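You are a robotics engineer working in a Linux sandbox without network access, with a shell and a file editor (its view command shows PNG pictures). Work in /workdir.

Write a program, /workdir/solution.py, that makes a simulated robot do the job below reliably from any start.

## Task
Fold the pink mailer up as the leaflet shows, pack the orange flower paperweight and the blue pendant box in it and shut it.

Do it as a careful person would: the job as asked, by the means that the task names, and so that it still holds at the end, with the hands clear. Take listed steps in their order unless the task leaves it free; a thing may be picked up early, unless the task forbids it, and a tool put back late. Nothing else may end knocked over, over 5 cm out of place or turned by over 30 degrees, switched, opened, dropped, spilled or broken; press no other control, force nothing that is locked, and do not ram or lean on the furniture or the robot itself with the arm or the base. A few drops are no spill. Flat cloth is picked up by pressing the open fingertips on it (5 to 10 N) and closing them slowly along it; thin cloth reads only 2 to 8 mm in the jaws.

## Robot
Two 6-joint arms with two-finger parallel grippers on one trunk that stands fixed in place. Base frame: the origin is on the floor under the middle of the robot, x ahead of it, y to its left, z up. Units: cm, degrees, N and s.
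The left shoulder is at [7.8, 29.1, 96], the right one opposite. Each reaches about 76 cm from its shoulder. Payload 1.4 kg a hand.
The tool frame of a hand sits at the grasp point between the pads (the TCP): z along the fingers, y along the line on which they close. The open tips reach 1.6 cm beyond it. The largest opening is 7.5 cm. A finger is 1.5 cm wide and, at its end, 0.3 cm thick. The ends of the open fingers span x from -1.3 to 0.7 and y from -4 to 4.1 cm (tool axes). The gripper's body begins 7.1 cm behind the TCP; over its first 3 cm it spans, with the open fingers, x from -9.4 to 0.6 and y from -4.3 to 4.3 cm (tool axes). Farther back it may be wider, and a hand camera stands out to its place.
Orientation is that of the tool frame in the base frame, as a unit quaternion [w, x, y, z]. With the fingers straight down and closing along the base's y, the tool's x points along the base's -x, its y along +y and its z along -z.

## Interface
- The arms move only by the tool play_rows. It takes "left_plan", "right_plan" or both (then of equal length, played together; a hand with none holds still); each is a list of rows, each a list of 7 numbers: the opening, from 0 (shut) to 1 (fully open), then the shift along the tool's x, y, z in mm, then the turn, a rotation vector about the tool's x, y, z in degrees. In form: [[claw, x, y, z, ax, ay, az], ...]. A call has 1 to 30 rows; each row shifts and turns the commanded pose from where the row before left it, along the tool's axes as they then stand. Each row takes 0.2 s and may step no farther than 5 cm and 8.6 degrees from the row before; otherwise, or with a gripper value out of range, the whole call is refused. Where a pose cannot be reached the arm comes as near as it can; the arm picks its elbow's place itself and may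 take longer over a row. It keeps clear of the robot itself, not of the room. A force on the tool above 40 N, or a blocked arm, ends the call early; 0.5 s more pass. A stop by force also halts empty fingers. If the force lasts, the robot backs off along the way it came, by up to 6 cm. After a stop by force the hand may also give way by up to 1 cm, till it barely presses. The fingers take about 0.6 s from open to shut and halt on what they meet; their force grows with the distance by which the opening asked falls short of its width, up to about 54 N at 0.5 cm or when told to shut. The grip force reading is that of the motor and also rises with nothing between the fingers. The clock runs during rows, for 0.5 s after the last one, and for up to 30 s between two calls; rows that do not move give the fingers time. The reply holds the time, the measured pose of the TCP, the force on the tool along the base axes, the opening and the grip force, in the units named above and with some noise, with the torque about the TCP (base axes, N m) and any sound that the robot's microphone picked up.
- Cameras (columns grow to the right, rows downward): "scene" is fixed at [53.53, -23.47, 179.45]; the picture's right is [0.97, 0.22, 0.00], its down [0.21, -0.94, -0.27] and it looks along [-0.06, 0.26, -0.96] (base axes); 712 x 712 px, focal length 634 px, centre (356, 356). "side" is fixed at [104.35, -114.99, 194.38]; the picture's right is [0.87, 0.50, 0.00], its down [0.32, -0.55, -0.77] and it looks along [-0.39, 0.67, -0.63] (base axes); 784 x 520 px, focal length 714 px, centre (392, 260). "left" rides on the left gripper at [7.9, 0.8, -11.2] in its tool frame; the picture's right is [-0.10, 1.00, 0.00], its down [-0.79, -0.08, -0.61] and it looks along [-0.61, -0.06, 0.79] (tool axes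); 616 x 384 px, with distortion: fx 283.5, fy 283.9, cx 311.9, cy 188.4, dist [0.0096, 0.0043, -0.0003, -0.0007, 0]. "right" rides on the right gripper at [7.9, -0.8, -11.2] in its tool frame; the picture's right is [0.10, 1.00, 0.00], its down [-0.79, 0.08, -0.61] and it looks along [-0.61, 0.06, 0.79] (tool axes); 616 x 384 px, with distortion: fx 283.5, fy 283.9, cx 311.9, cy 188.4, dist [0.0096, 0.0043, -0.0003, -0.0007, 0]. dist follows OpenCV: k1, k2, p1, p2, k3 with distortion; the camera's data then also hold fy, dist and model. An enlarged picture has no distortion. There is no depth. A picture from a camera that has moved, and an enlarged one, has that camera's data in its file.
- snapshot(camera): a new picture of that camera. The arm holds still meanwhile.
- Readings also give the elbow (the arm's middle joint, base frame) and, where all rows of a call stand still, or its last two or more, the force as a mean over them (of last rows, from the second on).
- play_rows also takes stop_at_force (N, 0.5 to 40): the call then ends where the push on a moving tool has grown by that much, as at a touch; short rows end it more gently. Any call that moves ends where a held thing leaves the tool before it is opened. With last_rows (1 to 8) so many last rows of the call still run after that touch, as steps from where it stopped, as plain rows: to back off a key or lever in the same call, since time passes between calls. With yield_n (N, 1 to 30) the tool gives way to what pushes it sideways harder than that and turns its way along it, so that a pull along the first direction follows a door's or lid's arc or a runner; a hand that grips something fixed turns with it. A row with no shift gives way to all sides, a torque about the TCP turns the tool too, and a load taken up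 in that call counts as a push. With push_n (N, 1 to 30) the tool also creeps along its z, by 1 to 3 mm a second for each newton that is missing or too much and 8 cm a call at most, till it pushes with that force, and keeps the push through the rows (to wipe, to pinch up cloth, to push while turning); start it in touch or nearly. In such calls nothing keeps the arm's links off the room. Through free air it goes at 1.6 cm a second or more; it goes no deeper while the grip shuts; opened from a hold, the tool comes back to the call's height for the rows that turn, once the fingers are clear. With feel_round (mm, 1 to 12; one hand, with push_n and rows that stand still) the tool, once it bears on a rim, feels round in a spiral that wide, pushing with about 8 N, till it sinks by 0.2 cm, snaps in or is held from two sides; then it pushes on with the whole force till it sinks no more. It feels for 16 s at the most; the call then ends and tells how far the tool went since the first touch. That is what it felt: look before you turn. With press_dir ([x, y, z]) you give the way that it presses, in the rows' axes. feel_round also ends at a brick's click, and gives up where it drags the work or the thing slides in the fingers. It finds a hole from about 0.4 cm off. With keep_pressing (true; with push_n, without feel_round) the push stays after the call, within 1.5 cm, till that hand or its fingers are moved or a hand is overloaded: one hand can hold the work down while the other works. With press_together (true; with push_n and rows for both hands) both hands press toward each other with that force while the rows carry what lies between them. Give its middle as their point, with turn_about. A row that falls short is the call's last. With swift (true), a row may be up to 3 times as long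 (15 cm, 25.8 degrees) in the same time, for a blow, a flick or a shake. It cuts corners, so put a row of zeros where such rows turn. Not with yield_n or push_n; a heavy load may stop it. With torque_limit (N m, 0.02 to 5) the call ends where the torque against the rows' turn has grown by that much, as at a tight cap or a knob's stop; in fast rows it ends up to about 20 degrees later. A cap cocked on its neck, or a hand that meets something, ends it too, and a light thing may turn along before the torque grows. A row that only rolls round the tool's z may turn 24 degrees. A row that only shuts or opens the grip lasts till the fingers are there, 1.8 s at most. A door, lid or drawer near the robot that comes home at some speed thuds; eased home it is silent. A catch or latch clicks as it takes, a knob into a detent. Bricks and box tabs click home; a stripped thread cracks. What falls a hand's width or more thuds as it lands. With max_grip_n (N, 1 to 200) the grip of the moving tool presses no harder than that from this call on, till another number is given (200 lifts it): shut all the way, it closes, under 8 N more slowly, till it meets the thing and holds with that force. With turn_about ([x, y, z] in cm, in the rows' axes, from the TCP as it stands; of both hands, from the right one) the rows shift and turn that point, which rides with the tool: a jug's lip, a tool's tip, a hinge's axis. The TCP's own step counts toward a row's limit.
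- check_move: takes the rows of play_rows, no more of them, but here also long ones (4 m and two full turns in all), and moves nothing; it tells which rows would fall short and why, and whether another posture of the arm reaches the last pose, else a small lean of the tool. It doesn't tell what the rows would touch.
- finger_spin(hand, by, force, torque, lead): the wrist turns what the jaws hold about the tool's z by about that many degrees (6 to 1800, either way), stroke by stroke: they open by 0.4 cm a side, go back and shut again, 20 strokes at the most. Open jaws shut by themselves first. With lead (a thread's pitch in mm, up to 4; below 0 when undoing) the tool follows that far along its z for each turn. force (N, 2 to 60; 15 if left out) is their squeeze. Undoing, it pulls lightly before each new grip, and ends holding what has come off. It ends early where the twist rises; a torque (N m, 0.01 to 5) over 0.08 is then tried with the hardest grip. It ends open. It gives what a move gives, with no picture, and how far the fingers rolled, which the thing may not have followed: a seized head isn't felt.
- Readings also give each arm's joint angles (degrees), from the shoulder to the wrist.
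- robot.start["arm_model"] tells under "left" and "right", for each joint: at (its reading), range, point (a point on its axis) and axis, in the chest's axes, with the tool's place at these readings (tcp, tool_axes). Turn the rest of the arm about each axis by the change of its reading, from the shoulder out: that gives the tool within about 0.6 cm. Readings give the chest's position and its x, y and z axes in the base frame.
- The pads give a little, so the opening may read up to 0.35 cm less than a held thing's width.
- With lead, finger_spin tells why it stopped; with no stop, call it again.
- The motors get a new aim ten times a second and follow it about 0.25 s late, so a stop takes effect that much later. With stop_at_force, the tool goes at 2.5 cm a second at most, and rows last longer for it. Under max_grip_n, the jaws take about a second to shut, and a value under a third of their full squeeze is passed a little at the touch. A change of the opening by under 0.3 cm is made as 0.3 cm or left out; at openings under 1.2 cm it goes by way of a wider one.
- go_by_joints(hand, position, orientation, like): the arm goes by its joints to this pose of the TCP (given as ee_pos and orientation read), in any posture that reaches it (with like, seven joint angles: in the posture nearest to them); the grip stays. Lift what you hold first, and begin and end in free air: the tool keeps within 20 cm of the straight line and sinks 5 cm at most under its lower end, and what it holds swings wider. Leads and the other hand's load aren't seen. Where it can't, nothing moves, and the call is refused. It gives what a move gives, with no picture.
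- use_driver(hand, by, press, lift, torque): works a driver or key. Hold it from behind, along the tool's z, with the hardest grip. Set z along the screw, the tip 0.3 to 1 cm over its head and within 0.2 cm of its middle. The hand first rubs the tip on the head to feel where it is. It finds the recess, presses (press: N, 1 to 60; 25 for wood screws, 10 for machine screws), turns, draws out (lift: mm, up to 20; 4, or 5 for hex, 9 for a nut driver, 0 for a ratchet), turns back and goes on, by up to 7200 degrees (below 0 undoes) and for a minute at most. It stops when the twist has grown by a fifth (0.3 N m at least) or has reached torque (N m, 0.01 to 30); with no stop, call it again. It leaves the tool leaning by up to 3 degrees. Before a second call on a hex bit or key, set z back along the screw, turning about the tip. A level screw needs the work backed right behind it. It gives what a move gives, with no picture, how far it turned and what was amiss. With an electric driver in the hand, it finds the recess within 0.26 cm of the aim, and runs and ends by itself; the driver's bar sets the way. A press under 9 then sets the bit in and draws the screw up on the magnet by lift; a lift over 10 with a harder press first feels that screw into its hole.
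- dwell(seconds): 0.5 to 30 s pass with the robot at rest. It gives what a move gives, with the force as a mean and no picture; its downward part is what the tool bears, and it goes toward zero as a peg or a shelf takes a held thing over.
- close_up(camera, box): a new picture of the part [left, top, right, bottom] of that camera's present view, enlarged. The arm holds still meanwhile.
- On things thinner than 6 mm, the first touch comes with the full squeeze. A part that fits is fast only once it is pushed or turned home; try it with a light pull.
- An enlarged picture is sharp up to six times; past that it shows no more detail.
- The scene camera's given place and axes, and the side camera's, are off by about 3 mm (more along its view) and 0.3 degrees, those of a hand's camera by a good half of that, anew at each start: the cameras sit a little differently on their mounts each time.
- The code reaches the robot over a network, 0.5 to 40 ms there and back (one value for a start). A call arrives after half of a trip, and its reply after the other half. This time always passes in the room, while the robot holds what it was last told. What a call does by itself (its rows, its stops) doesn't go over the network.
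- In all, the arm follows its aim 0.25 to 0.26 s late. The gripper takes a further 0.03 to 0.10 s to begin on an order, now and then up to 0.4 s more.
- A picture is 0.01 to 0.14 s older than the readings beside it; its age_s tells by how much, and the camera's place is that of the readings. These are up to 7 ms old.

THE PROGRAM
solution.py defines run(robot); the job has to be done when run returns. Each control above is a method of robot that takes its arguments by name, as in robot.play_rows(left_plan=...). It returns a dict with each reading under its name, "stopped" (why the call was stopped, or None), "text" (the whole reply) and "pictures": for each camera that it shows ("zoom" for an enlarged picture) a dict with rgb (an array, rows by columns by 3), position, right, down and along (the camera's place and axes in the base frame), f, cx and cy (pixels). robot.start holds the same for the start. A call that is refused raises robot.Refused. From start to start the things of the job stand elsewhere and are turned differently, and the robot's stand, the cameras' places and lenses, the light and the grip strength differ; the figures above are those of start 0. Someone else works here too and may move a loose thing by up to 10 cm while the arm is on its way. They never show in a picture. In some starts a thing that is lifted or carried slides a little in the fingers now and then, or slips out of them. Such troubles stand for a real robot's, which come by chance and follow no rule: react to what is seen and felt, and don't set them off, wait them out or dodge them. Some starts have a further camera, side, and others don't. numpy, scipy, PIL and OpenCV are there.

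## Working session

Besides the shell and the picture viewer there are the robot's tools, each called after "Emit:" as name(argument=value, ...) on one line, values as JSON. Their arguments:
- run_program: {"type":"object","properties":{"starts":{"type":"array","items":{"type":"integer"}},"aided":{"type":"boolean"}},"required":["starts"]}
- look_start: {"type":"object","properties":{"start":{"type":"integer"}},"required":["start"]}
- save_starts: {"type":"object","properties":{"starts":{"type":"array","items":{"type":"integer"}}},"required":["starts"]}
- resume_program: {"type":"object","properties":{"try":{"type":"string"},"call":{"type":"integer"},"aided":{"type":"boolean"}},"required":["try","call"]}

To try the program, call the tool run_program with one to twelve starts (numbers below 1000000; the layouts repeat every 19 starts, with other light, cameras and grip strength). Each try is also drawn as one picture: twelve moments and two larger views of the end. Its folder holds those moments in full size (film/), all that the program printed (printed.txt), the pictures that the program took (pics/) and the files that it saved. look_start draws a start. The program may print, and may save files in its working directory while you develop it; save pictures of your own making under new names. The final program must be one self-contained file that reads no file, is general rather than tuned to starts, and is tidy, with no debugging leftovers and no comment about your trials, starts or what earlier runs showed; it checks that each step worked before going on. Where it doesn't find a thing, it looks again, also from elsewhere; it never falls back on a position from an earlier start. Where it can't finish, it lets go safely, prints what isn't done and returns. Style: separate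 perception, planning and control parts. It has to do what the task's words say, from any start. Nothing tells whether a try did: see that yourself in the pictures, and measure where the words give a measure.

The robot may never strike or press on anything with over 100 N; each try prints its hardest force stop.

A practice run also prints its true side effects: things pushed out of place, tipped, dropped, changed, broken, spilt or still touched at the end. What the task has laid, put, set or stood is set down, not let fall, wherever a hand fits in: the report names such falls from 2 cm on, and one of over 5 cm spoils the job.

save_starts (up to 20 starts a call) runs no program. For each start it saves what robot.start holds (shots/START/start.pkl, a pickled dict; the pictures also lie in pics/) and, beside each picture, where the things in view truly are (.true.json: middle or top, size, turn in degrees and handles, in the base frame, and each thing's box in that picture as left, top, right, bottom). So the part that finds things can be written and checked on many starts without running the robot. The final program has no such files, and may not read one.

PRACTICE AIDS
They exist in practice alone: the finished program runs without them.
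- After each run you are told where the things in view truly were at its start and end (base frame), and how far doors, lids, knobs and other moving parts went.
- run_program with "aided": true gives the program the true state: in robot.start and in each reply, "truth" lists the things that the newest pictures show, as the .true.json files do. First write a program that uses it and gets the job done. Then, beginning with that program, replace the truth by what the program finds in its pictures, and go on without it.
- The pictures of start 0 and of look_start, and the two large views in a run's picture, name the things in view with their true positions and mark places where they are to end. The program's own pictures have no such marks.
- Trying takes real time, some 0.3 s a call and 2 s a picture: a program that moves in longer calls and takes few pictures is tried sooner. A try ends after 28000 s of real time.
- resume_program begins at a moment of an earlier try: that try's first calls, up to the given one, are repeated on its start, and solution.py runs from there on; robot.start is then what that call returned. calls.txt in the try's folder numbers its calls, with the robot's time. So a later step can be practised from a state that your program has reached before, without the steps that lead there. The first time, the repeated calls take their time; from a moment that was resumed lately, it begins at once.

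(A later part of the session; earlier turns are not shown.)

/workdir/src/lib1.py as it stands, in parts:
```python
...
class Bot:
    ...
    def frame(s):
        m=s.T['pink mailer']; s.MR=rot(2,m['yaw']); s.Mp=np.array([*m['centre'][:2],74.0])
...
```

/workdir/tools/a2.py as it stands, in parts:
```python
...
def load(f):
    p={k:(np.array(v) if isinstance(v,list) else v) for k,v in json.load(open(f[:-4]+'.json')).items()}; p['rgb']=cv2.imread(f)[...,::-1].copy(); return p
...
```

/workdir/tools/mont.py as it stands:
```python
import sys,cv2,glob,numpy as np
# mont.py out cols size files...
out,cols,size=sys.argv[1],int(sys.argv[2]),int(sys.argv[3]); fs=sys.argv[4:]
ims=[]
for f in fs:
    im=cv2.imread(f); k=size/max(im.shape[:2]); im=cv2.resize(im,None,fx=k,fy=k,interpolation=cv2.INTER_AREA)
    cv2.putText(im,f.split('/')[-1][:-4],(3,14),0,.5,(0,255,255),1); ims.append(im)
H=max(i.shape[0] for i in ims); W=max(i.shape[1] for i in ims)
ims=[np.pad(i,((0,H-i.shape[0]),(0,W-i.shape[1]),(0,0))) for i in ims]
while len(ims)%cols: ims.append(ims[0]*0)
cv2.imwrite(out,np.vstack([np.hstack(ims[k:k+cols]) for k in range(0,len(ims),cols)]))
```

View /workdir/pics/m.png

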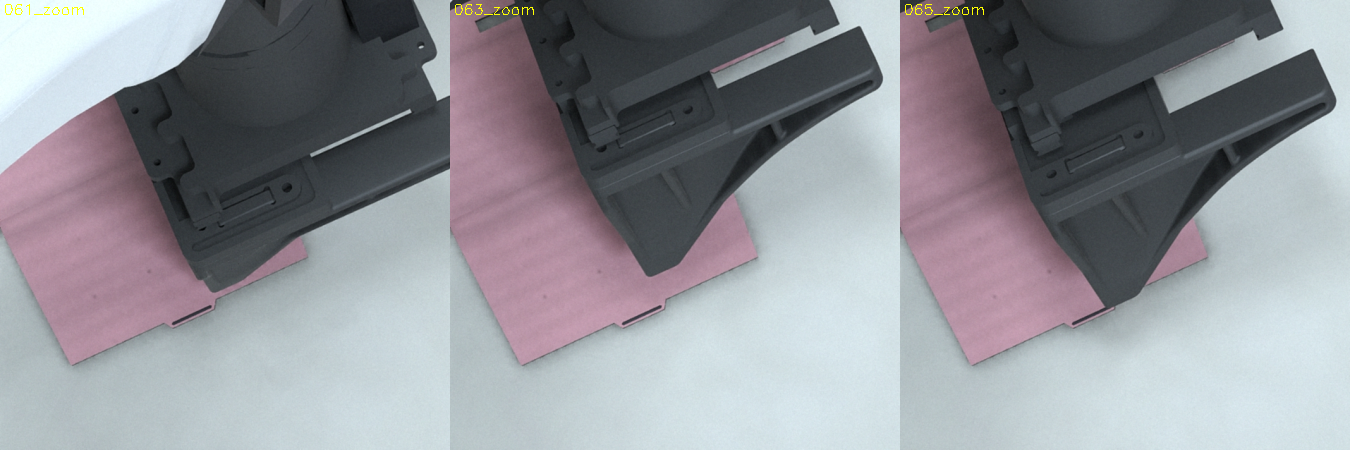

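```bash
cd /workdir && cat > src/a_geom.py <<'E'
import time

import cv2
import numpy as np
from scipy.spatial.transform import Rotation

# ============================================================================ geometry

X, Y, Z = np.eye(3)


def unit(v):
    v = np.asarray(v, float)
    return v / np.maximum(np.linalg.norm(v, axis=-1, keepdims=True), 1e-9)


def sin(deg):
    return np.sin(np.radians(deg))


def cos(deg):
    return np.cos(np.radians(deg))


def wrap(deg, period=360):
    return (deg + period / 2) % period - period / 2


def turn(axis, deg):
    """Rotation matrices about a unit axis; the angle may be an array."""
    k = np.cross(np.eye(3), axis)
    deg = np.asarray(deg, float)[..., None, None]
    return np.eye(3) + sin(deg) * k + (1 - cos(deg)) * (k @ k)


def rot_exp(vec):
    return Rotation.from_rotvec(np.radians(vec)).as_matrix()


def rot_log(R):
    return np.degrees(Rotation.from_matrix(R).as_rotvec())


def apply(R, v):
    return (R @ np.asarray(v, float)[..., None])[..., 0]


def transpose(R):
    return np.swapaxes(R, -1, -2)


# ============================================================================ the arms

SIDE = {"left": 1, "right": -1}
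OTHER = {"left": "right", "right": "left"}
JOINT_RANGE = np.array([[-148, 173], [-88, 118], [2, 175], [-88, 88], [2, 178], [-118, 118.0]])
JOINT_FRICTION = np.array([0.3, 1.05, 0.9, 0.7, 0.65, 0.6])  # dead band, degrees
JOINT_STIFFNESS = np.array([80, 80, 80, 10, 10, 10.0])  # N m per radian
UPPER_ARM, FOREARM, WRIST = np.array([0, 0, 26.4]), np.array([-6, 0, 24.5]), 7.4
TIP = np.array([-0.1, 0, 1.6])  # the middle between the fingertips, from the TCP
HAND = np.array([4.4, 0, 16.63]) + TIP  # the same point, from the wrist
FULL_GAP = 7.5
FINGERS_DOWN = np.diag([-1.0, 1, -1])


def link_frames(hand, q):
    """(origin, axes) of the upper arm, the forearm, the wrist link and the fingertips."""
    side = SIDE[hand]
    q = np.moveaxis(np.asarray(q, float), -1, 0)
    swing = turn(Z, -side * q[0])
    upper, fore, wrist = (swing @ turn(Y, a) for a in np.cumsum(q[1:4], axis=0))
    tool = wrist @ turn(X, -side * (q[4] - 90)) @ turn(Z, -side * q[5])
    shoulder = np.array([6, 30 * side, 96]) + 2 * swing[..., 0]
    elbow = shoulder + upper @ UPPER_ARM
    knuckle = elbow + fore @ FOREARM
    centre = knuckle + WRIST * wrist[..., 2]
    return (shoulder, upper), (elbow, fore), (centre, wrist), (centre + tool @ HAND, tool)


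def forward(hand, q):
    return link_frames(hand, q)[3]


def inverse(hand, tip, R):
    """Joint angles for a pose of the fingertips, and the degrees left to the nearest limit."""
    side = SIDE[hand]
    w = np.moveaxis(tip - R @ HAND - [6, 30 * side, 96], -1, 0)
    azimuth = np.degrees(np.arctan2(w[1], w[0]))
    M = turn(Z, -azimuth) @ R
    pitch = np.degrees(np.arctan2(M[..., 0, 2], M[..., 2, 2])) % 360
    yaw = np.degrees(np.arcsin(np.clip(-M[..., 1, 2], -1, 1)))
    M = turn(X, -yaw) @ turn(Y, -pitch) @ M
    roll = np.degrees(np.arctan2(M[..., 1, 0], M[..., 0, 0]))
    out, up = np.hypot(w[0], w[1]) - 2 - WRIST * sin(pitch), w[2] - WRIST * cos(pitch)
    a, b = np.linalg.norm(UPPER_ARM), np.linalg.norm(FOREARM)
    stretch = (out**2 + up**2 - a * a - b * b) / (2 * a * b)
    bend = np.degrees(np.arccos(np.clip(stretch, -1, 1)))
    lift = np.degrees(np.arctan2(out, up) - np.arctan2(b * sin(bend), a + b * cos(bend)))
    elbow = bend + np.degrees(np.arctan2(-FOREARM[0], FOREARM[2]))
    q = np.stack([-side * azimuth, lift, elbow, pitch - lift - elbow, 90 - side * yaw, -side * roll], -1)
    spare = np.minimum(q - JOINT_RANGE[:, 0], JOINT_RANGE[:, 1] - q).min(-1)
    return q, np.minimum(spare, np.where(stretch < 1, 0.4 * bend - 4, 100 * (1 - stretch) - 4))


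def jacobian(hand, q):
    """Shift (cm) and turn (degrees) of the fingertips for a degree of each joint."""
    side = SIDE[hand]
    (shoulder, upper), (elbow, fore), (centre, wrist), (tip, tool) = link_frames(hand, q)
    points = [shoulder - 2 * np.cross(upper[:, 1], Z), shoulder, elbow, elbow + fore @ FOREARM, centre, centre]
    axes = np.array([-side * Z, upper[:, 1], upper[:, 1], upper[:, 1], -side * wrist[:, 0], -side * tool[:, 2]])
    return np.r_[np.radians(np.cross(axes, tip - np.array(points))).T, axes.T]


def beads(a, b, n):
    return np.linspace(np.array(a, float), np.array(b, float), n)


# Spheres (x, y, z, radius) that fill each link, in its frame.
UPPER_BALLS = beads((0, 0, 8, 4), (0, 0, 26.4, 4.2), 4)
FORE_BALLS = np.r_[beads((-5.5, 0, 3, 3.8), (-6, 0, 20, 3.4), 5), [(-6, -1.2, 24.5, 3.6), (-6, 1.2, 24.5, 3.6)]]
WRIST_BALLS = np.array([(-4, 0, -4.5, 3.3), (-4.5, 0, 0, 3.6), (-7.3, 0, 0, 3.6), (0, 0, 0, 3.5)])
PALM_BALLS = np.array(
    [(-4.3, 0, -12.5, 3.2), (-4.3, 0, -15.5, 3.2)]
    + [(x, y, -9.4, 1.6) for x in (-8, -4.3, -0.5) for y in (-3.5, 0, 3.5)]
    + [(1, 0, -13.7, 1), (3.4, 0, -13.7, 1), (5.8, 0, -13.7, 1), (8.8, 0, -13.7, 2.4)]
)
FINGER_BALLS = np.array(
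    [(0, 0.2, -0.4, 0.35), (0.3, 0.25, -1.3, 0.35), (-0.7, 0.25, -1.3, 0.35), (0.2, 0.35, -2.5, 0.45),
     (-1.6, 0.35, -2.5, 0.45), (0.1, 0.55, -4, 0.6), (-1.3, 0.55, -4, 0.6), (-2.6, 0.5, -4, 0.55),
     (-0.2, 0.9, -5.7, 0.9), (-2.2, 0.9, -5.7, 0.9), (-4.2, 0.7, -5.9, 0.8), (-0.5, 1.2, -7.5, 1.2),
     (-3.2, 1.2, -7.5, 1.2), (-5.8, 0.9, -7.6, 0.9), (-8.4, 0.8, -8.2, 0.9)]
)
RADII = np.concatenate([b[:, 3] for b in (UPPER_BALLS, FORE_BALLS, WRIST_BALLS, PALM_BALLS, FINGER_BALLS, FINGER_BALLS)])
FROM_TIP = np.r_[np.full(len(RADII) - 2 * len(FINGER_BALLS), 12.0), -FINGER_BALLS[:, 2], -FINGER_BALLS[:, 2]]


def arm_balls(hand, q, gap):
    """Centres of the spheres that fill an arm, for any number of postures."""
    upper, fore, wrist, tool = link_frames(hand, q)
    finger = FINGER_BALLS[:, :3] + np.asarray(gap, float)[..., None, None] / 2 * Y
    parts = ((upper, UPPER_BALLS), (fore, FORE_BALLS), (wrist, WRIST_BALLS), (tool, PALM_BALLS),
             (tool, finger), (tool, finger * [1, -1, 1]))
    return np.concatenate([p[..., None, :] + balls[..., :3] @ transpose(R) for (p, R), balls in parts], -2)


class Block:
    """A box-shaped obstacle, given by its corners in a frame."""

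    def __init__(self, low, high, origin=(0, 0, 0), axes=np.eye(3)):
        low, high = np.array(low, float), np.array(high, float)
        self.axes, self.half = axes, (high - low) / 2
        self.centre = origin + axes @ (low + high) / 2

    def distance(self, points):
        d = np.abs((points - self.centre) @ self.axes) - self.half
        return np.linalg.norm(np.maximum(d, 0), axis=-1) + np.minimum(d.max(-1), 0)


BEAM = Block((-10, -40, 84), (13, 40, 89.3))
E
cat > tools/b1.py <<'E'
import sys,pickle; sys.path.insert(0,'src')
exec(open('src/a_geom.py').read())
def proj(p,P):
    d=np.asarray(P,float)-p['position']; z=d@p['along']
    return np.stack([p['cx']+p['f']*(d@p['right'])/z,p['cy']+p.get('fy',p['f'])*(d@p['down'])/z],-1),z
ims=[]
for n,cam in ((0,'side'),(13,'scene'),(10,'scene'),(8,'side')):
    d=pickle.load(open(f'shots/{n}/start.pkl','rb')); p=d['pictures'][cam]; p={k:np.array(v) if isinstance(v,list) else v for k,v in p.items()}
    im=cv2.resize(p['rgb'][...,::-1],None,fx=1.3,fy=1.3); im=(255*(im/255.)**.6).astype(np.uint8)
    for h in SIDE:
        q=np.array(d[h+'_joint angles'])[[0,1,3,4,5,6]]; B=arm_balls(h,q,7.5); uv,z=proj(p,B)
        for c,r in zip(uv,RADII*p['f']/z): cv2.circle(im,tuple((c*1.3).astype(int)),int(r*1.3),(0,255,0),1)
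        t,R=forward(h,q); print(t-R@TIP-d[h+'_ee_pos'],inverse(h,t,R)[0]-q)
    C=np.array([[x,y,z] for x in(-1,1) for y in(-1,1) for z in(-1,1)])*BEAM.half+BEAM.centre; uv,_=proj(p,C)
    for i in range(8):
        for j in (1,2,4):
            if i&j==0: cv2.line(im,tuple((uv[i]*1.3).astype(int)),tuple((uv[i|j]*1.3).astype(int)),(0,0,255),1)
    cv2.imwrite(f'pics/o{len(ims)}.png',im); ims.append(im)
E
python3 tools/b1.py && python3 tools/mont.py pics/m.png 2 900 pics/o0.png pics/o3.png pics/o1.png pics/o2.png
```

```text
[-0.01303732  0.02895173 -0.01727961] [ 0.00000000e+00 -7.10542736e-15  0.00000000e+00  2.84217094e-14
  0.00000000e+00  0.00000000e+00]
[0.01977969 0.0050698  0.01277024] [ 3.55271368e-15 -5.32907052e-15 -1.42108547e-14  1.42108547e-14
  0.00000000e+00  3.55271368e-15]
[-0.00254343 -0.00313725 -0.02708417] [-3.55271368e-15  1.77635684e-14 -4.26325641e-14  1.42108547e-14
  0.00000000e+00  0.00000000e+00]
[-0.0289703   0.00494852 -0.0252979 ] [ 7.10542736e-15  5.32907052e-15 -4.26325641e-14  2.84217094e-14
  0.00000000e+00  7.10542736e-15]
[-0.01772632 -0.03361037 -0.00091248] [ 7.10542736e-15  0.00000000e+00 -1.42108547e-14 -1.42108547e-14
  0.00000000e+00  7.10542736e-15]
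[-0.02075797 -0.02627283 -0.00314817] [0.00000000e+00 1.33226763e-15 0.00000000e+00 0.00000000e+00
 0.00000000e+00 0.00000000e+00]
[-0.00811684  0.01910416  0.00721349] [ 0.00000000e+00 -1.42108547e-14  2.84217094e-14  0.00000000e+00
  0.00000000e+00 -7.10542736e-15]
[-0.00034208 -0.00279487 -0.01781746] [ 3.55271368e-15 -3.55271368e-15  1.42108547e-14 -4.26325641e-14
  0.00000000e+00  3.55271368e-15]
```

View /workdir/pics/m.png

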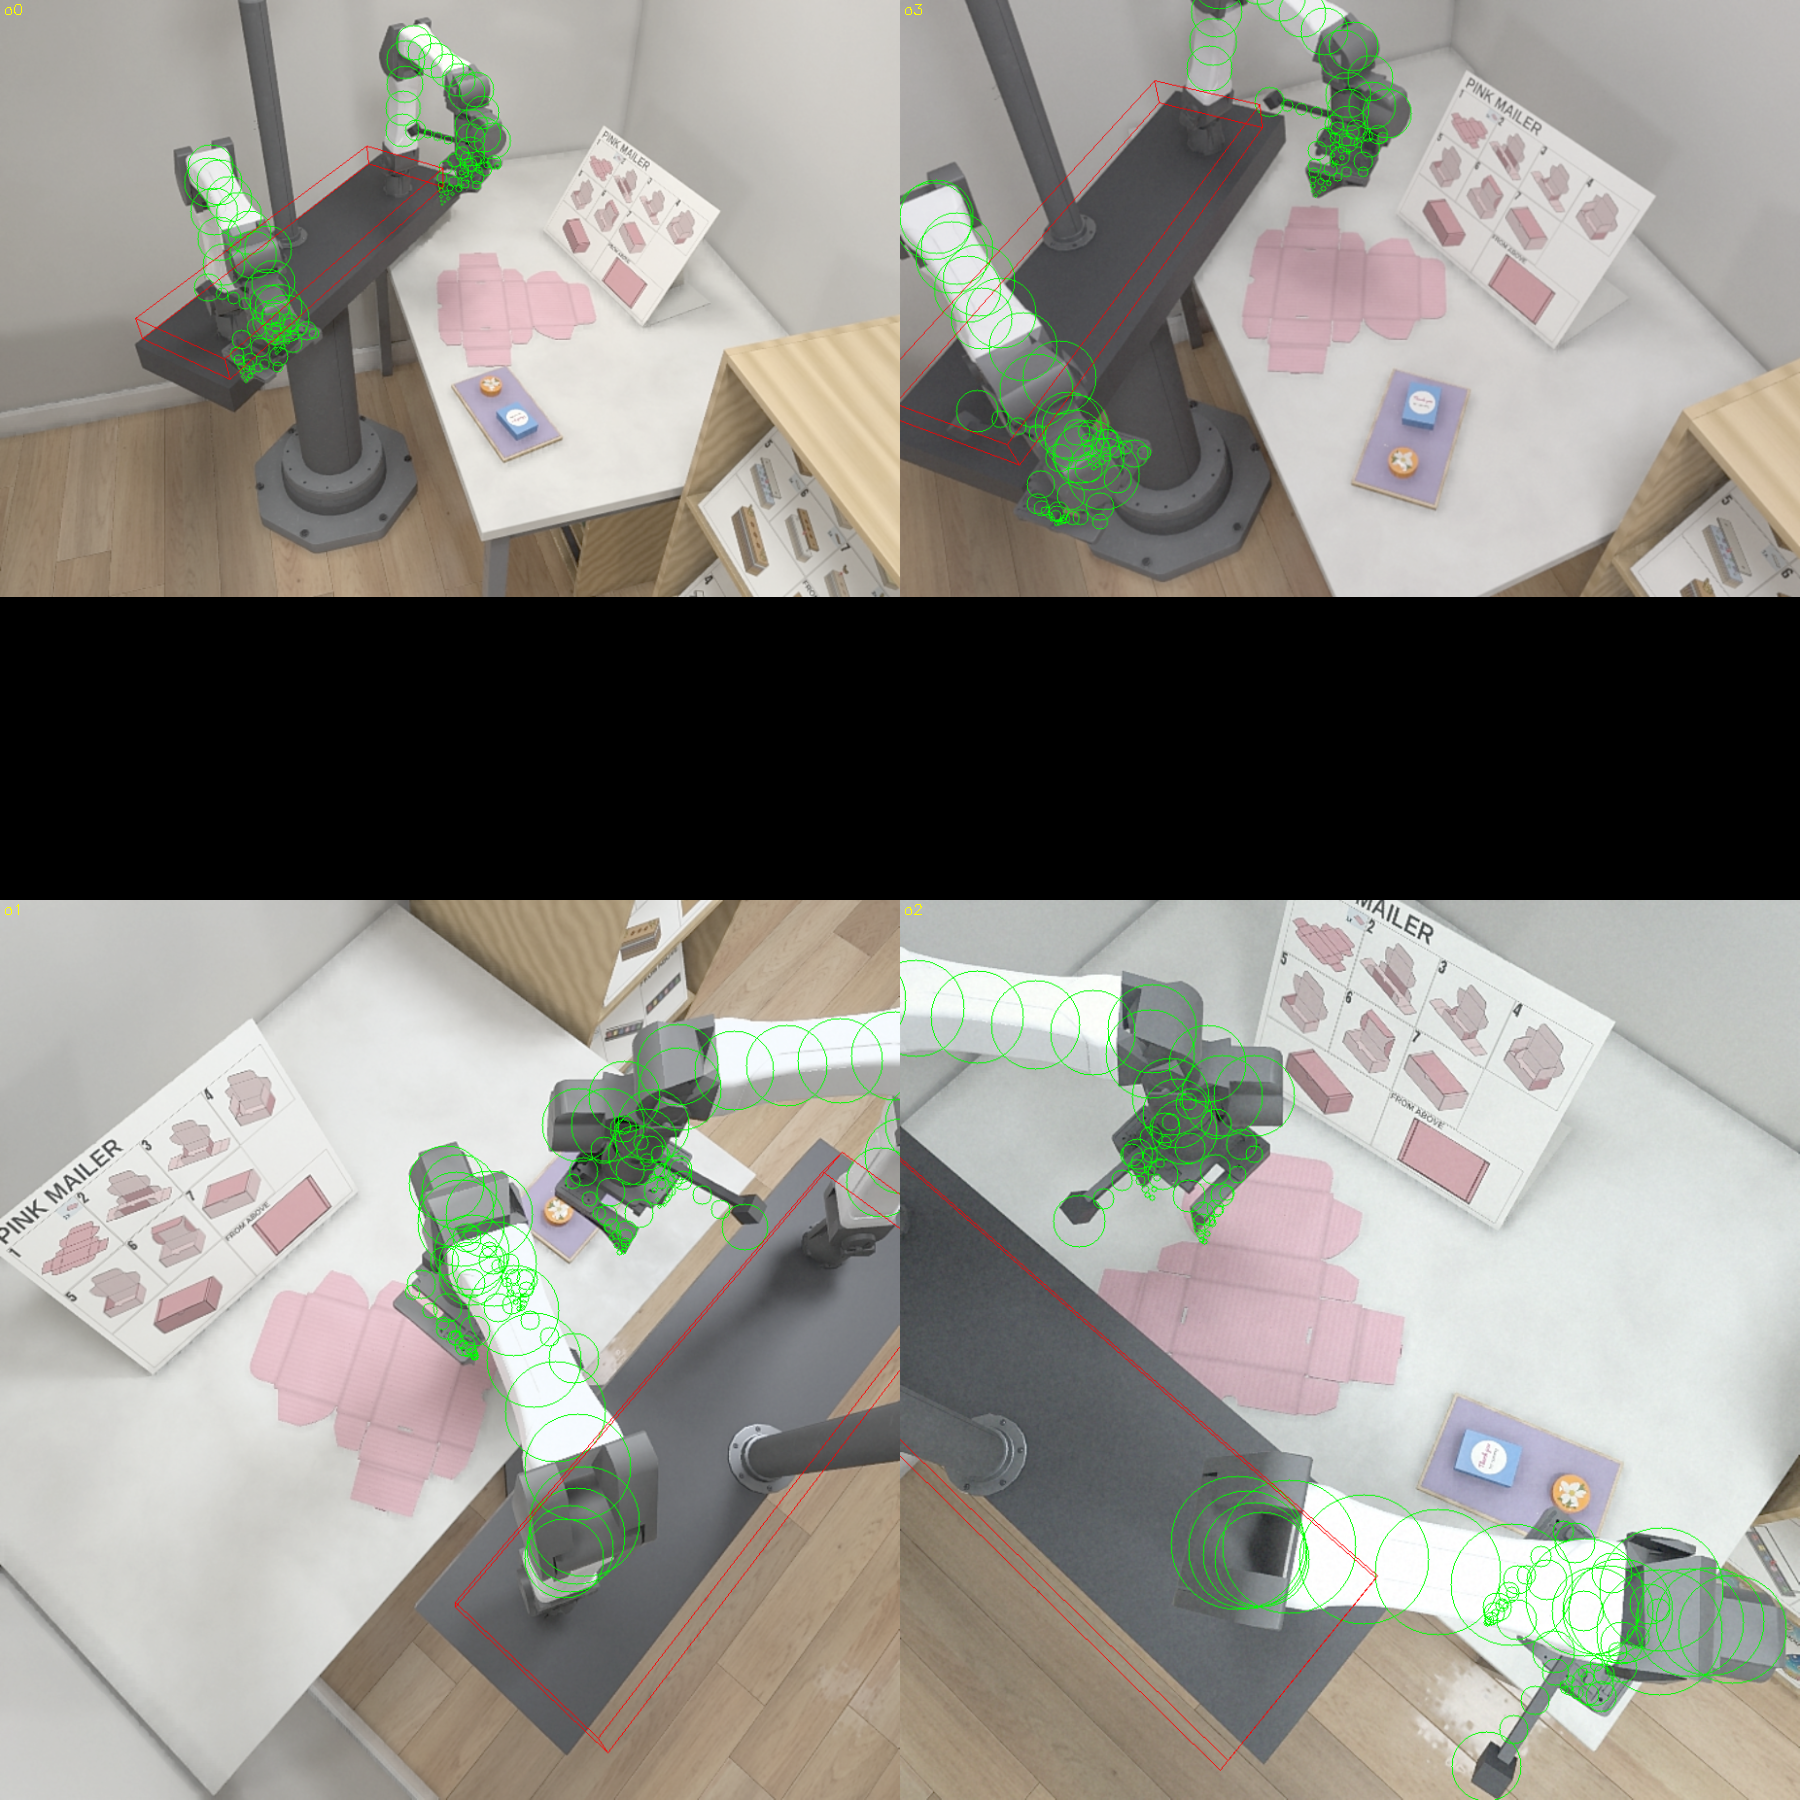

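```bash
cd /workdir && cat > tools/b2.py <<'E'
import pickle,numpy as np
from scipy.optimize import least_squares
def proj(p,P):
    d=np.asarray(P,float)-p['position']; z=d@p['along']
    return np.array([p['cx']+p['f']*(d@p['right'])/z,p['cy']+p['f']*(d@p['down'])/z])
L=lambda n,c:pickle.load(open(f'shots/{n}/start.pkl','rb'))['pictures'][c]
a,b,c,d=L(0,'side'),L(13,'scene'),L(10,'scene'),L(8,'side')
def f(x):
    x0,x1,y,zt,zb=x
    return np.r_[proj(a,(x0,-y,zt))-(118.5,298.8),proj(a,(x1,-y,zt))-(204.7,338),proj(a,(x1,-y,zb))-(203,358),proj(b,(x1,y,zt))-(329,562),proj(b,(x0,y,zt))-(448.6,675.6),proj(b,(x1,-y,zt))-(650,188),proj(c,(x0,-y,zt))-np.array((365,862))/1.264,proj(d,(x1,y,zt))-np.array((384,116))/1.148,proj(d,(x1,y,zb))-np.array((385,140))/1.148]
r=least_squares(f,[-10,13,40,88,82],loss='soft_l1'); print(r.x,r.fun.round(1))
E
python3 tools/b2.py
cat > src/e8.py <<'E'
import pickle
def run(robot):
    s=robot.start; rng=np.random.default_rng(0); out=[]
    cur={h:(np.array(s[h+'_ee_pos']),Rotation.from_quat(np.roll(s[h+'_orientation'],-1)).as_matrix()) for h in SIDE}
    def row(h,tip,R,g):
        p,C=cur[h]; return [[g/7.5,*map(float,C.T@(tip-R@TIP-p)*10),*map(float,rot_log(C.T@R))]]
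    def sample(h,lo,hi):
        while True:
            tip=rng.uniform(lo,hi); az=rng.uniform(0,360); R=turn(np.array([cos(az),sin(az),0]),rng.uniform(0,55))@turn(Z,rng.uniform(0,360))@FINGERS_DOWN
            q,m=inverse(h,tip,R)
            if m>5: return tip,R,q
    B=Block((-9.5,-42,79),(15,42,85.5))
    for k in range(150):
        while True:
            tip,R,q=sample('left',(18,0,74),(40,35,82)); g=rng.choice([0,7.5]); c=(B.distance(arm_balls('left',q,g))-RADII)[4:].min()
            if -1<c<6: break
        r=robot.check_move(left_plan=row('left',tip,R,g)); out.append(('body',q,g,r['text']))
        if k<3: print(c,{k:v for k,v in r.items() if k!='pictures'})
    for k in range(150):
        while True:
            tip,R,q=sample('left',(33,0,74),(48,25,82)); t2,R2,q2=sample('right',(33,-10,74),(48,15,82)); g=rng.choice([0,7.5])
            a,b=arm_balls('left',q,g),arm_balls('right',q2,g); c=(np.linalg.norm(a[:,None]-b,axis=-1)-RADII-RADII[:,None]).min()
            if -1<c<6 and min((B.distance(x)-RADII)[4:].min() for x in (a,b))>6: break
        r=robot.check_move(left_plan=row('left',tip,R,g),right_plan=row('right',t2,R2,g)); out.append(('arm',q,q2,g,r['text']))
        if k<3: print(c,r['text'])
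    pickle.dump(out,open('probe.pkl','wb'))
E
cat src/a_geom.py src/e8.py > solution.py
```

```text
[-7.56070713 16.36681553 43.05951664 85.83438795 79.82255557] [ 1.2  1.8 -3.6  0.9  2.8  0.4  2.2 -4.6  1.6 -3.3  0.7 -0.7  0.4  2.5
 -0.3 -1.2  0.4 -0.7]
```

Emit:
run_program(starts=[0], aided=true)

```text
start 0: the program ran to its end; ended at 12 s after 300 calls; force stops 0; side effects: none; picture: runs/016_start0/film.png
truly, at the start (base frame, cm): pink mailer middle [39.1, 13.8, 74.1], turned -58.0 degrees; orange flower paperweight middle [53.4, -9.9, 76.2], turned -124.0 degrees; pink mailer inside top [39.4, 14.0, 74.3], turned -58.0 degrees; blue pendant box middle [62.1, -15.8, 76.1], turned -119.0 degrees; pink mailer left front ear middle [26.9, 18.8, 74.1], turned to -0.0 degrees (shut 90.0, open 0.0); pink mailer front wall middle [32.5, 9.6, 74.1], turned to 0.0 degrees (shut 90.0, open 0.0); pink mailer left outer wall middle [33.0, 23.5, 74.1], turned to -0.0 degrees (shut 90.0, open 0.0); pink mailer left wall top middle [31.4, 26.0, 74.1], turned to -0.0 degrees (shut 90.0, open 0.0); pink mailer left inner wall middle [29.9, 28.5, 74.1], turned to -0.0 degrees (shut 90.0, open 0.0); pink mailer left back ear middle [39.9, 26.9, 74.1], turned to 0.0 degrees (shut 90.0, open 0.0); pink mailer back wall middle [45.7, 17.9, 74.1], turned to -0.0 degrees (shut 90.0, open 0.0); pink mailer right front ear middle [38.2, 0.6, 74.1], turned to -0.0 degrees (shut 90.0, open 0.0); pink mailer right outer wall middle [45.2, 4.0, 74.1], turned to -0.0 degrees (shut 90.0, open 0.0); pink mailer right wall top middle [46.7, 1.5, 74.1], turned to -0.0 degrees (shut 90.0, open 0.0); pink mailer left lid wing middle [47.1, 30.1, 74.1], turned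 to 0.0 degrees (shut 90.0, open 0.0); pink mailer right back ear middle [51.2, 8.7, 74.1], turned to 0.0 degrees (shut 90.0, open 0.0)
truly, at the end (base frame, cm): pink mailer middle [39.1, 13.8, 74.1], turned -58.0 degrees; orange flower paperweight middle [53.4, -9.9, 76.2], turned -124.0 degrees; pink mailer inside top [39.4, 14.0, 74.3], turned -58.0 degrees; blue pendant box middle [62.1, -15.8, 76.1], turned -119.0 degrees; pink mailer left front ear middle [26.9, 18.8, 74.1], turned to -0.0 degrees (shut 90.0, open 0.0); pink mailer front wall middle [32.5, 9.6, 74.1], turned to 0.0 degrees (shut 90.0, open 0.0); pink mailer left outer wall middle [33.0, 23.5, 74.1], turned to -0.0 degrees (shut 90.0, open 0.0); pink mailer left wall top middle [31.4, 26.0, 74.1], turned to -0.0 degrees (shut 90.0, open 0.0); pink mailer left inner wall middle [29.9, 28.5, 74.1], turned to -0.0 degrees (shut 90.0, open 0.0); pink mailer left back ear middle [39.9, 26.9, 74.1], turned to 0.0 degrees (shut 90.0, open 0.0); pink mailer back wall middle [45.7, 17.9, 74.1], turned to -0.0 degrees (shut 90.0, open 0.0); pink mailer right front ear middle [38.2, 0.6, 74.1], turned to -0.0 degrees (shut 90.0, open 0.0); pink mailer right outer wall middle [45.2, 4.0, 74.1], turned to -0.0 degrees (shut 90.0, open 0.0); pink mailer right wall top middle [46.7, 1.5, 74.1], turned to -0.0 degrees (shut 90.0, open 0.0); pink mailer left lid wing middle [47.1, 30.1, 74.1], turned to 0.0 degrees (shut 90.0, open 0.0); pink mailer right back ear middle [51.2, 8.7, 74.1], turned to 0.0 degrees (shut 90.0, open 0.0)
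truly, parts that move: pink mailer left front ear turns from 90 (shut) to 0 (open) degrees: -0 at the start, -0 to -0 on the way, -0 at the end; pink mailer front wall turns from 90 (shut) to 0 (open) degrees: 0 at the start, 0 to 0 on the way, 0 at the end; pink mailer left outer wall turns from 90 (shut) to 0 (open) degrees: -0 at the start, -0 to -0 on the way, -0 at the end; pink mailer left wall top turns from 90 (shut) to 0 (open) degrees: -0 at the start, -0 to -0 on the way, -0 at the end; pink mailer left inner wall turns from 90 (shut) to 0 (open) degrees: -0 at the start, -0 to -0 on the way, -0 at the end; pink mailer left back ear turns from 90 (shut) to 0 (open) degrees: 0 at the start, 0 to 0 on the way, 0 at the end; pink mailer back wall turns from 90 (shut) to 0 (open) degrees: -0 at the start, -0 to -0 on the way, -0 at the end; pink mailer right front ear turns from 90 (shut) to 0 (open) degrees: -0 at the start, -0 to -0 on the way, -0 at the end
': 'pink mailer left front ear', 'centre': [26.9, 18.8, 74.1], 'handles': [[26.3, 20.5, 74.1]], 'moves': 'turns', 'axis': [0.85, 0.53, 0.0], 'pivot': [27.9, 16.8, 74.1], 'now': -0.0, 'shut_open': [90.0, 0.0]}, {'name': 'pink mailer front wall', 'centre': [32.5, 9.6, 74.1], 'moves': 'turns', 'axis': [-0.53, 0.85, 0.0], 'pivot': [34.7, 11.0, 74.1], 'now': 0.0, 'shut_open': [90.0, 0.0]}, {'name': 'pink mailer left outer wall', 'centre': [33.0, 23.5, 74.1], 'moves': 'turns', 'axis': [0.85, 0.53, 0.0], 'pivot': [34.4, 21.2, 74.1], 'now': -0.0, 'shut_open': [90.0, 0.0]}, {'name': 'pink mailer left wall top', 'centre': [31.4, 26.0, 74.1], 'moves': 'turns', 'axis': [0.85, 0.53, 0.0], 'pivot': [31.6, 25.7, 74.1], 'now': -0.0, 'shut_open': [90.0, 0.0]}, {'name': 'pink mailer left inner wall', 'centre': [29.9, 28.5, 74.1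], 'handles': [[28.9, 30.1, 74.1]], 'moves': 'turns', 'axis': [0.85, 0.53, 0.0], 'pivot': [31.2, 26.3, 74.1], 'now': -0.0, 'shut_open': [90.0, 0.0]}, {'name': 'pink mailer left back ear', 'centre': [39.9, 26.9, 74.1], 'handles': [[38.6, 28.2, 74.1]], 'moves': 'turns', 'axis': [0.85, 0.53, 0.0], 'pivot': [41.2, 25.1, 74.1], 'now': 0.0, 'shut_open': [90.0, 0.0]}, {'name': 'pink mailer back wall', 'centre': [45.7, 17.9, 74.1], 'moves': 'turns', 'axis': [0.53, -0.85, 0.0], 'pivot': [43.4, 16.5, 74.1], 'now': -0.0, 'shut_open': [90.0, 0.0]}, {'name': 'pink mailer right front ear', 'centre': [38.2, 0.6, 74.1], 'handles': [[39.5, -0.6, 74.1]], 'moves': 'turns', 'axis': [-0.85, -0.53, 0.0], 'pivot': [36.9, 2.4, 74.1], 'now': -0.0, 'shut_open': [90.0, 0.0]}, {'name': 'pink mailer right outer wall', 'centre': [45.2, 4.0, 74.1], 'moves': 'turns', 'axis': [-0.85, -0.53, 0.0], 'pivot': [43.7, 6.3, 74.1], 'now': -0.0, 'shut_open': [90.0, 0.0]}, {'name': 'pink mailer right wall top', 'centre': [46.7, 1.5, 74.1], 'moves': 'turns', 'axis': [-0.85, -0.53, 0.0], 'pivot': [46.5, 1.8, 74.1], 'now': -0.0, 'shut_open': [90.0, 0.0]}, {'name': 'pink mailer left lid wing', 'centre': [47.1, 30.1, 74.1], 'handles': [[47.2, 32.1, 74.1]], 'moves': 'turns', 'axis': [0.85, 0.53, 0.0], 'pivot': [47.9, 28.4, 74.1], 'now': 0.0, 'shut_open': [90.0, 0.0]}, {'name': 'pink mailer right back ear', 'centre': [51.2, 8.7, 74.1], 'handles': [[51.8, 7.1, 74.1]], 'moves': 'turns', 'axis': [-0.85, -0.53, 0.0], 'pivot': [50.2, 10.7, 74.1], 'now': 0.0, 'shut_open': [90.0, 0.0]}]}
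5.915676177688434 every row is in reach
5.799501308984899 every row is in reach
1.9986683795475093 every row is in reach
```

```bash
cd /workdir && cat > tools/b3.py <<'E'
import pickle,re,collections
exec(open('src/a_geom.py').read())
D=pickle.load(open('runs/016_start0/probe.pkl','rb'))
B=Block((-7.5,-43,79.8),(16.4,43,85.8))
rows=[]
for d in D:
    if d[0]=='body':
        c=(B.distance(arm_balls('left',d[1],d[2]))-RADII); c[:4]=99; rows.append((0,c.min(),c.argmin(),d[2],d[-1]))
    else:
        a,b=arm_balls('left',d[1],d[3]),arm_balls('right',d[2],d[3]); c=(np.linalg.norm(a[:,None]-b,axis=-1)-RADII-RADII[:,None]); rows.append((1,c.min(),np.unravel_index(c.argmin(),c.shape),d[3],d[-1]))
for k in (0,1):
    R=sorted([r for r in rows if r[0]==k],key=lambda r:r[1])
    for lo in range(-3,7):
        S=[r for r in R if lo<=r[1]<lo+1]; print(k,lo,len(S),sum('every row' not in r[4] for r in S))
    for r in [r for r in R if 'every row' not in r[4]][-8:]: print(round(r[1],1),r[2],r[3],r[4][:170])
E
python3 tools/b3.py
```

```text
0 -3 1 1
0 -2 12 12
0 -1 21 14
0 0 22 8
0 1 24 3
0 2 21 1
0 3 28 0
0 4 19 0
0 5 2 0
0 6 0 0
0.7 25 0.0 left hand would fall short: row 1 (row 1: the arm would meet the robot's body; short by 2.2 cm and 6.0 degrees; no clear posture reaches the last pose from here; it does 
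0.7 41 0.0 left hand would fall short: row 1 (row 1: the arm would meet the robot's body; short by 8.2 cm and 10.0 degrees; no clear posture reaches the last pose from here; it does
0.8 59 7.5 left hand would fall short: row 1 (row 1: the arm would meet the robot's body; short by 0.9 cm and 6.0 degrees; no clear posture reaches the last pose from here; it does 
0.9 56 0.0 left hand would fall short: row 1 (row 1: the arm would meet the robot's body; short by 4.9 cm and 18.0 degrees; no clear posture reaches the last pose from here)
1.4 45 0.0 left hand would fall short: row 1 (row 1: the arm would meet the robot's body; short by 5.1 cm and 15.0 degrees; no clear posture reaches the last pose from here)
1.4 58 0.0 left hand would fall short: row 1 (row 1: the arm would meet the robot's body; short by 2.6 cm and 13.0 degrees; no clear posture reaches the last pose from here; it does
1.6 23 0.0 left hand would fall short: row 1 (row 1: the arm would meet the robot's body; short by 0.6 cm and 1.0 degrees; no clear posture reaches the last pose from here; it does 
2.6 53 0.0 left hand would fall short: row 1 (row 1: the arm would meet the robot's body; short by 1.4 cm and 3.0 degrees; no clear posture reaches the last pose from here)
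1 -3 0 0
1 -2 0 0
1 -1 26 9
1 0 21 2
1 1 24 1
1 2 20 2
1 3 21 1
1 4 17 0
1 5 21 0
1 6 0 0
-0.1 (np.int64(13), np.int64(13)) 0.0 right hand would fall short: row 1 (row 1: the arm would meet the other arm; short by 0.3 cm and 0.0 degrees; another posture of the arm reaches the last pose)
-0.0 (np.int64(29), np.int64(12)) 7.5 left hand would fall short: row 1 (row 1: the arm would meet the other arm; short by 4.8 cm and 10.0 degrees; another posture of the arm reaches the last pose)
right hand
0.2 (np.int64(40), np.int64(53)) 7.5 right hand would fall short: row 1 (row 1: the arm would meet the other arm; short by 18.6 cm and 48.0 degrees; no clear posture reaches the last pose from here; it does 
0.3 (np.int64(16), np.int64(13)) 0.0 right hand would fall short: row 1 (row 1: the arm would meet the other arm; short by 2.9 cm and 5.0 degrees; another posture of the arm reaches the last pose)
1.4 (np.int64(11), np.int64(29)) 7.5 left hand would fall short: row 1 (row 1: joint 4 at its end (1 is at the shoulder); short by 12.6 cm and 74.0 degrees; another posture of the arm reaches the last pose)
2.6 (np.int64(44), np.int64(29)) 0.0 left hand would fall short: row 1 (row 1: the arm would meet the other arm; short by 7.9 cm and 34.0 degrees; another posture of the arm reaches the last pose)
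right hand
2.6 (np.int64(23), np.int64(16)) 0.0 left hand would fall short: row 1 (row 1: the arm would meet the other arm; short by 7.7 cm and 35.0 degrees; another posture of the arm reaches the last pose)
right hand
3.7 (np.int64(25), np.int64(29)) 0.0 left hand would fall short: row 1 (row 1: the arm would meet the other arm; short by 7.8 cm and 31.0 degrees; another posture of the arm reaches the last pose)
right hand
```

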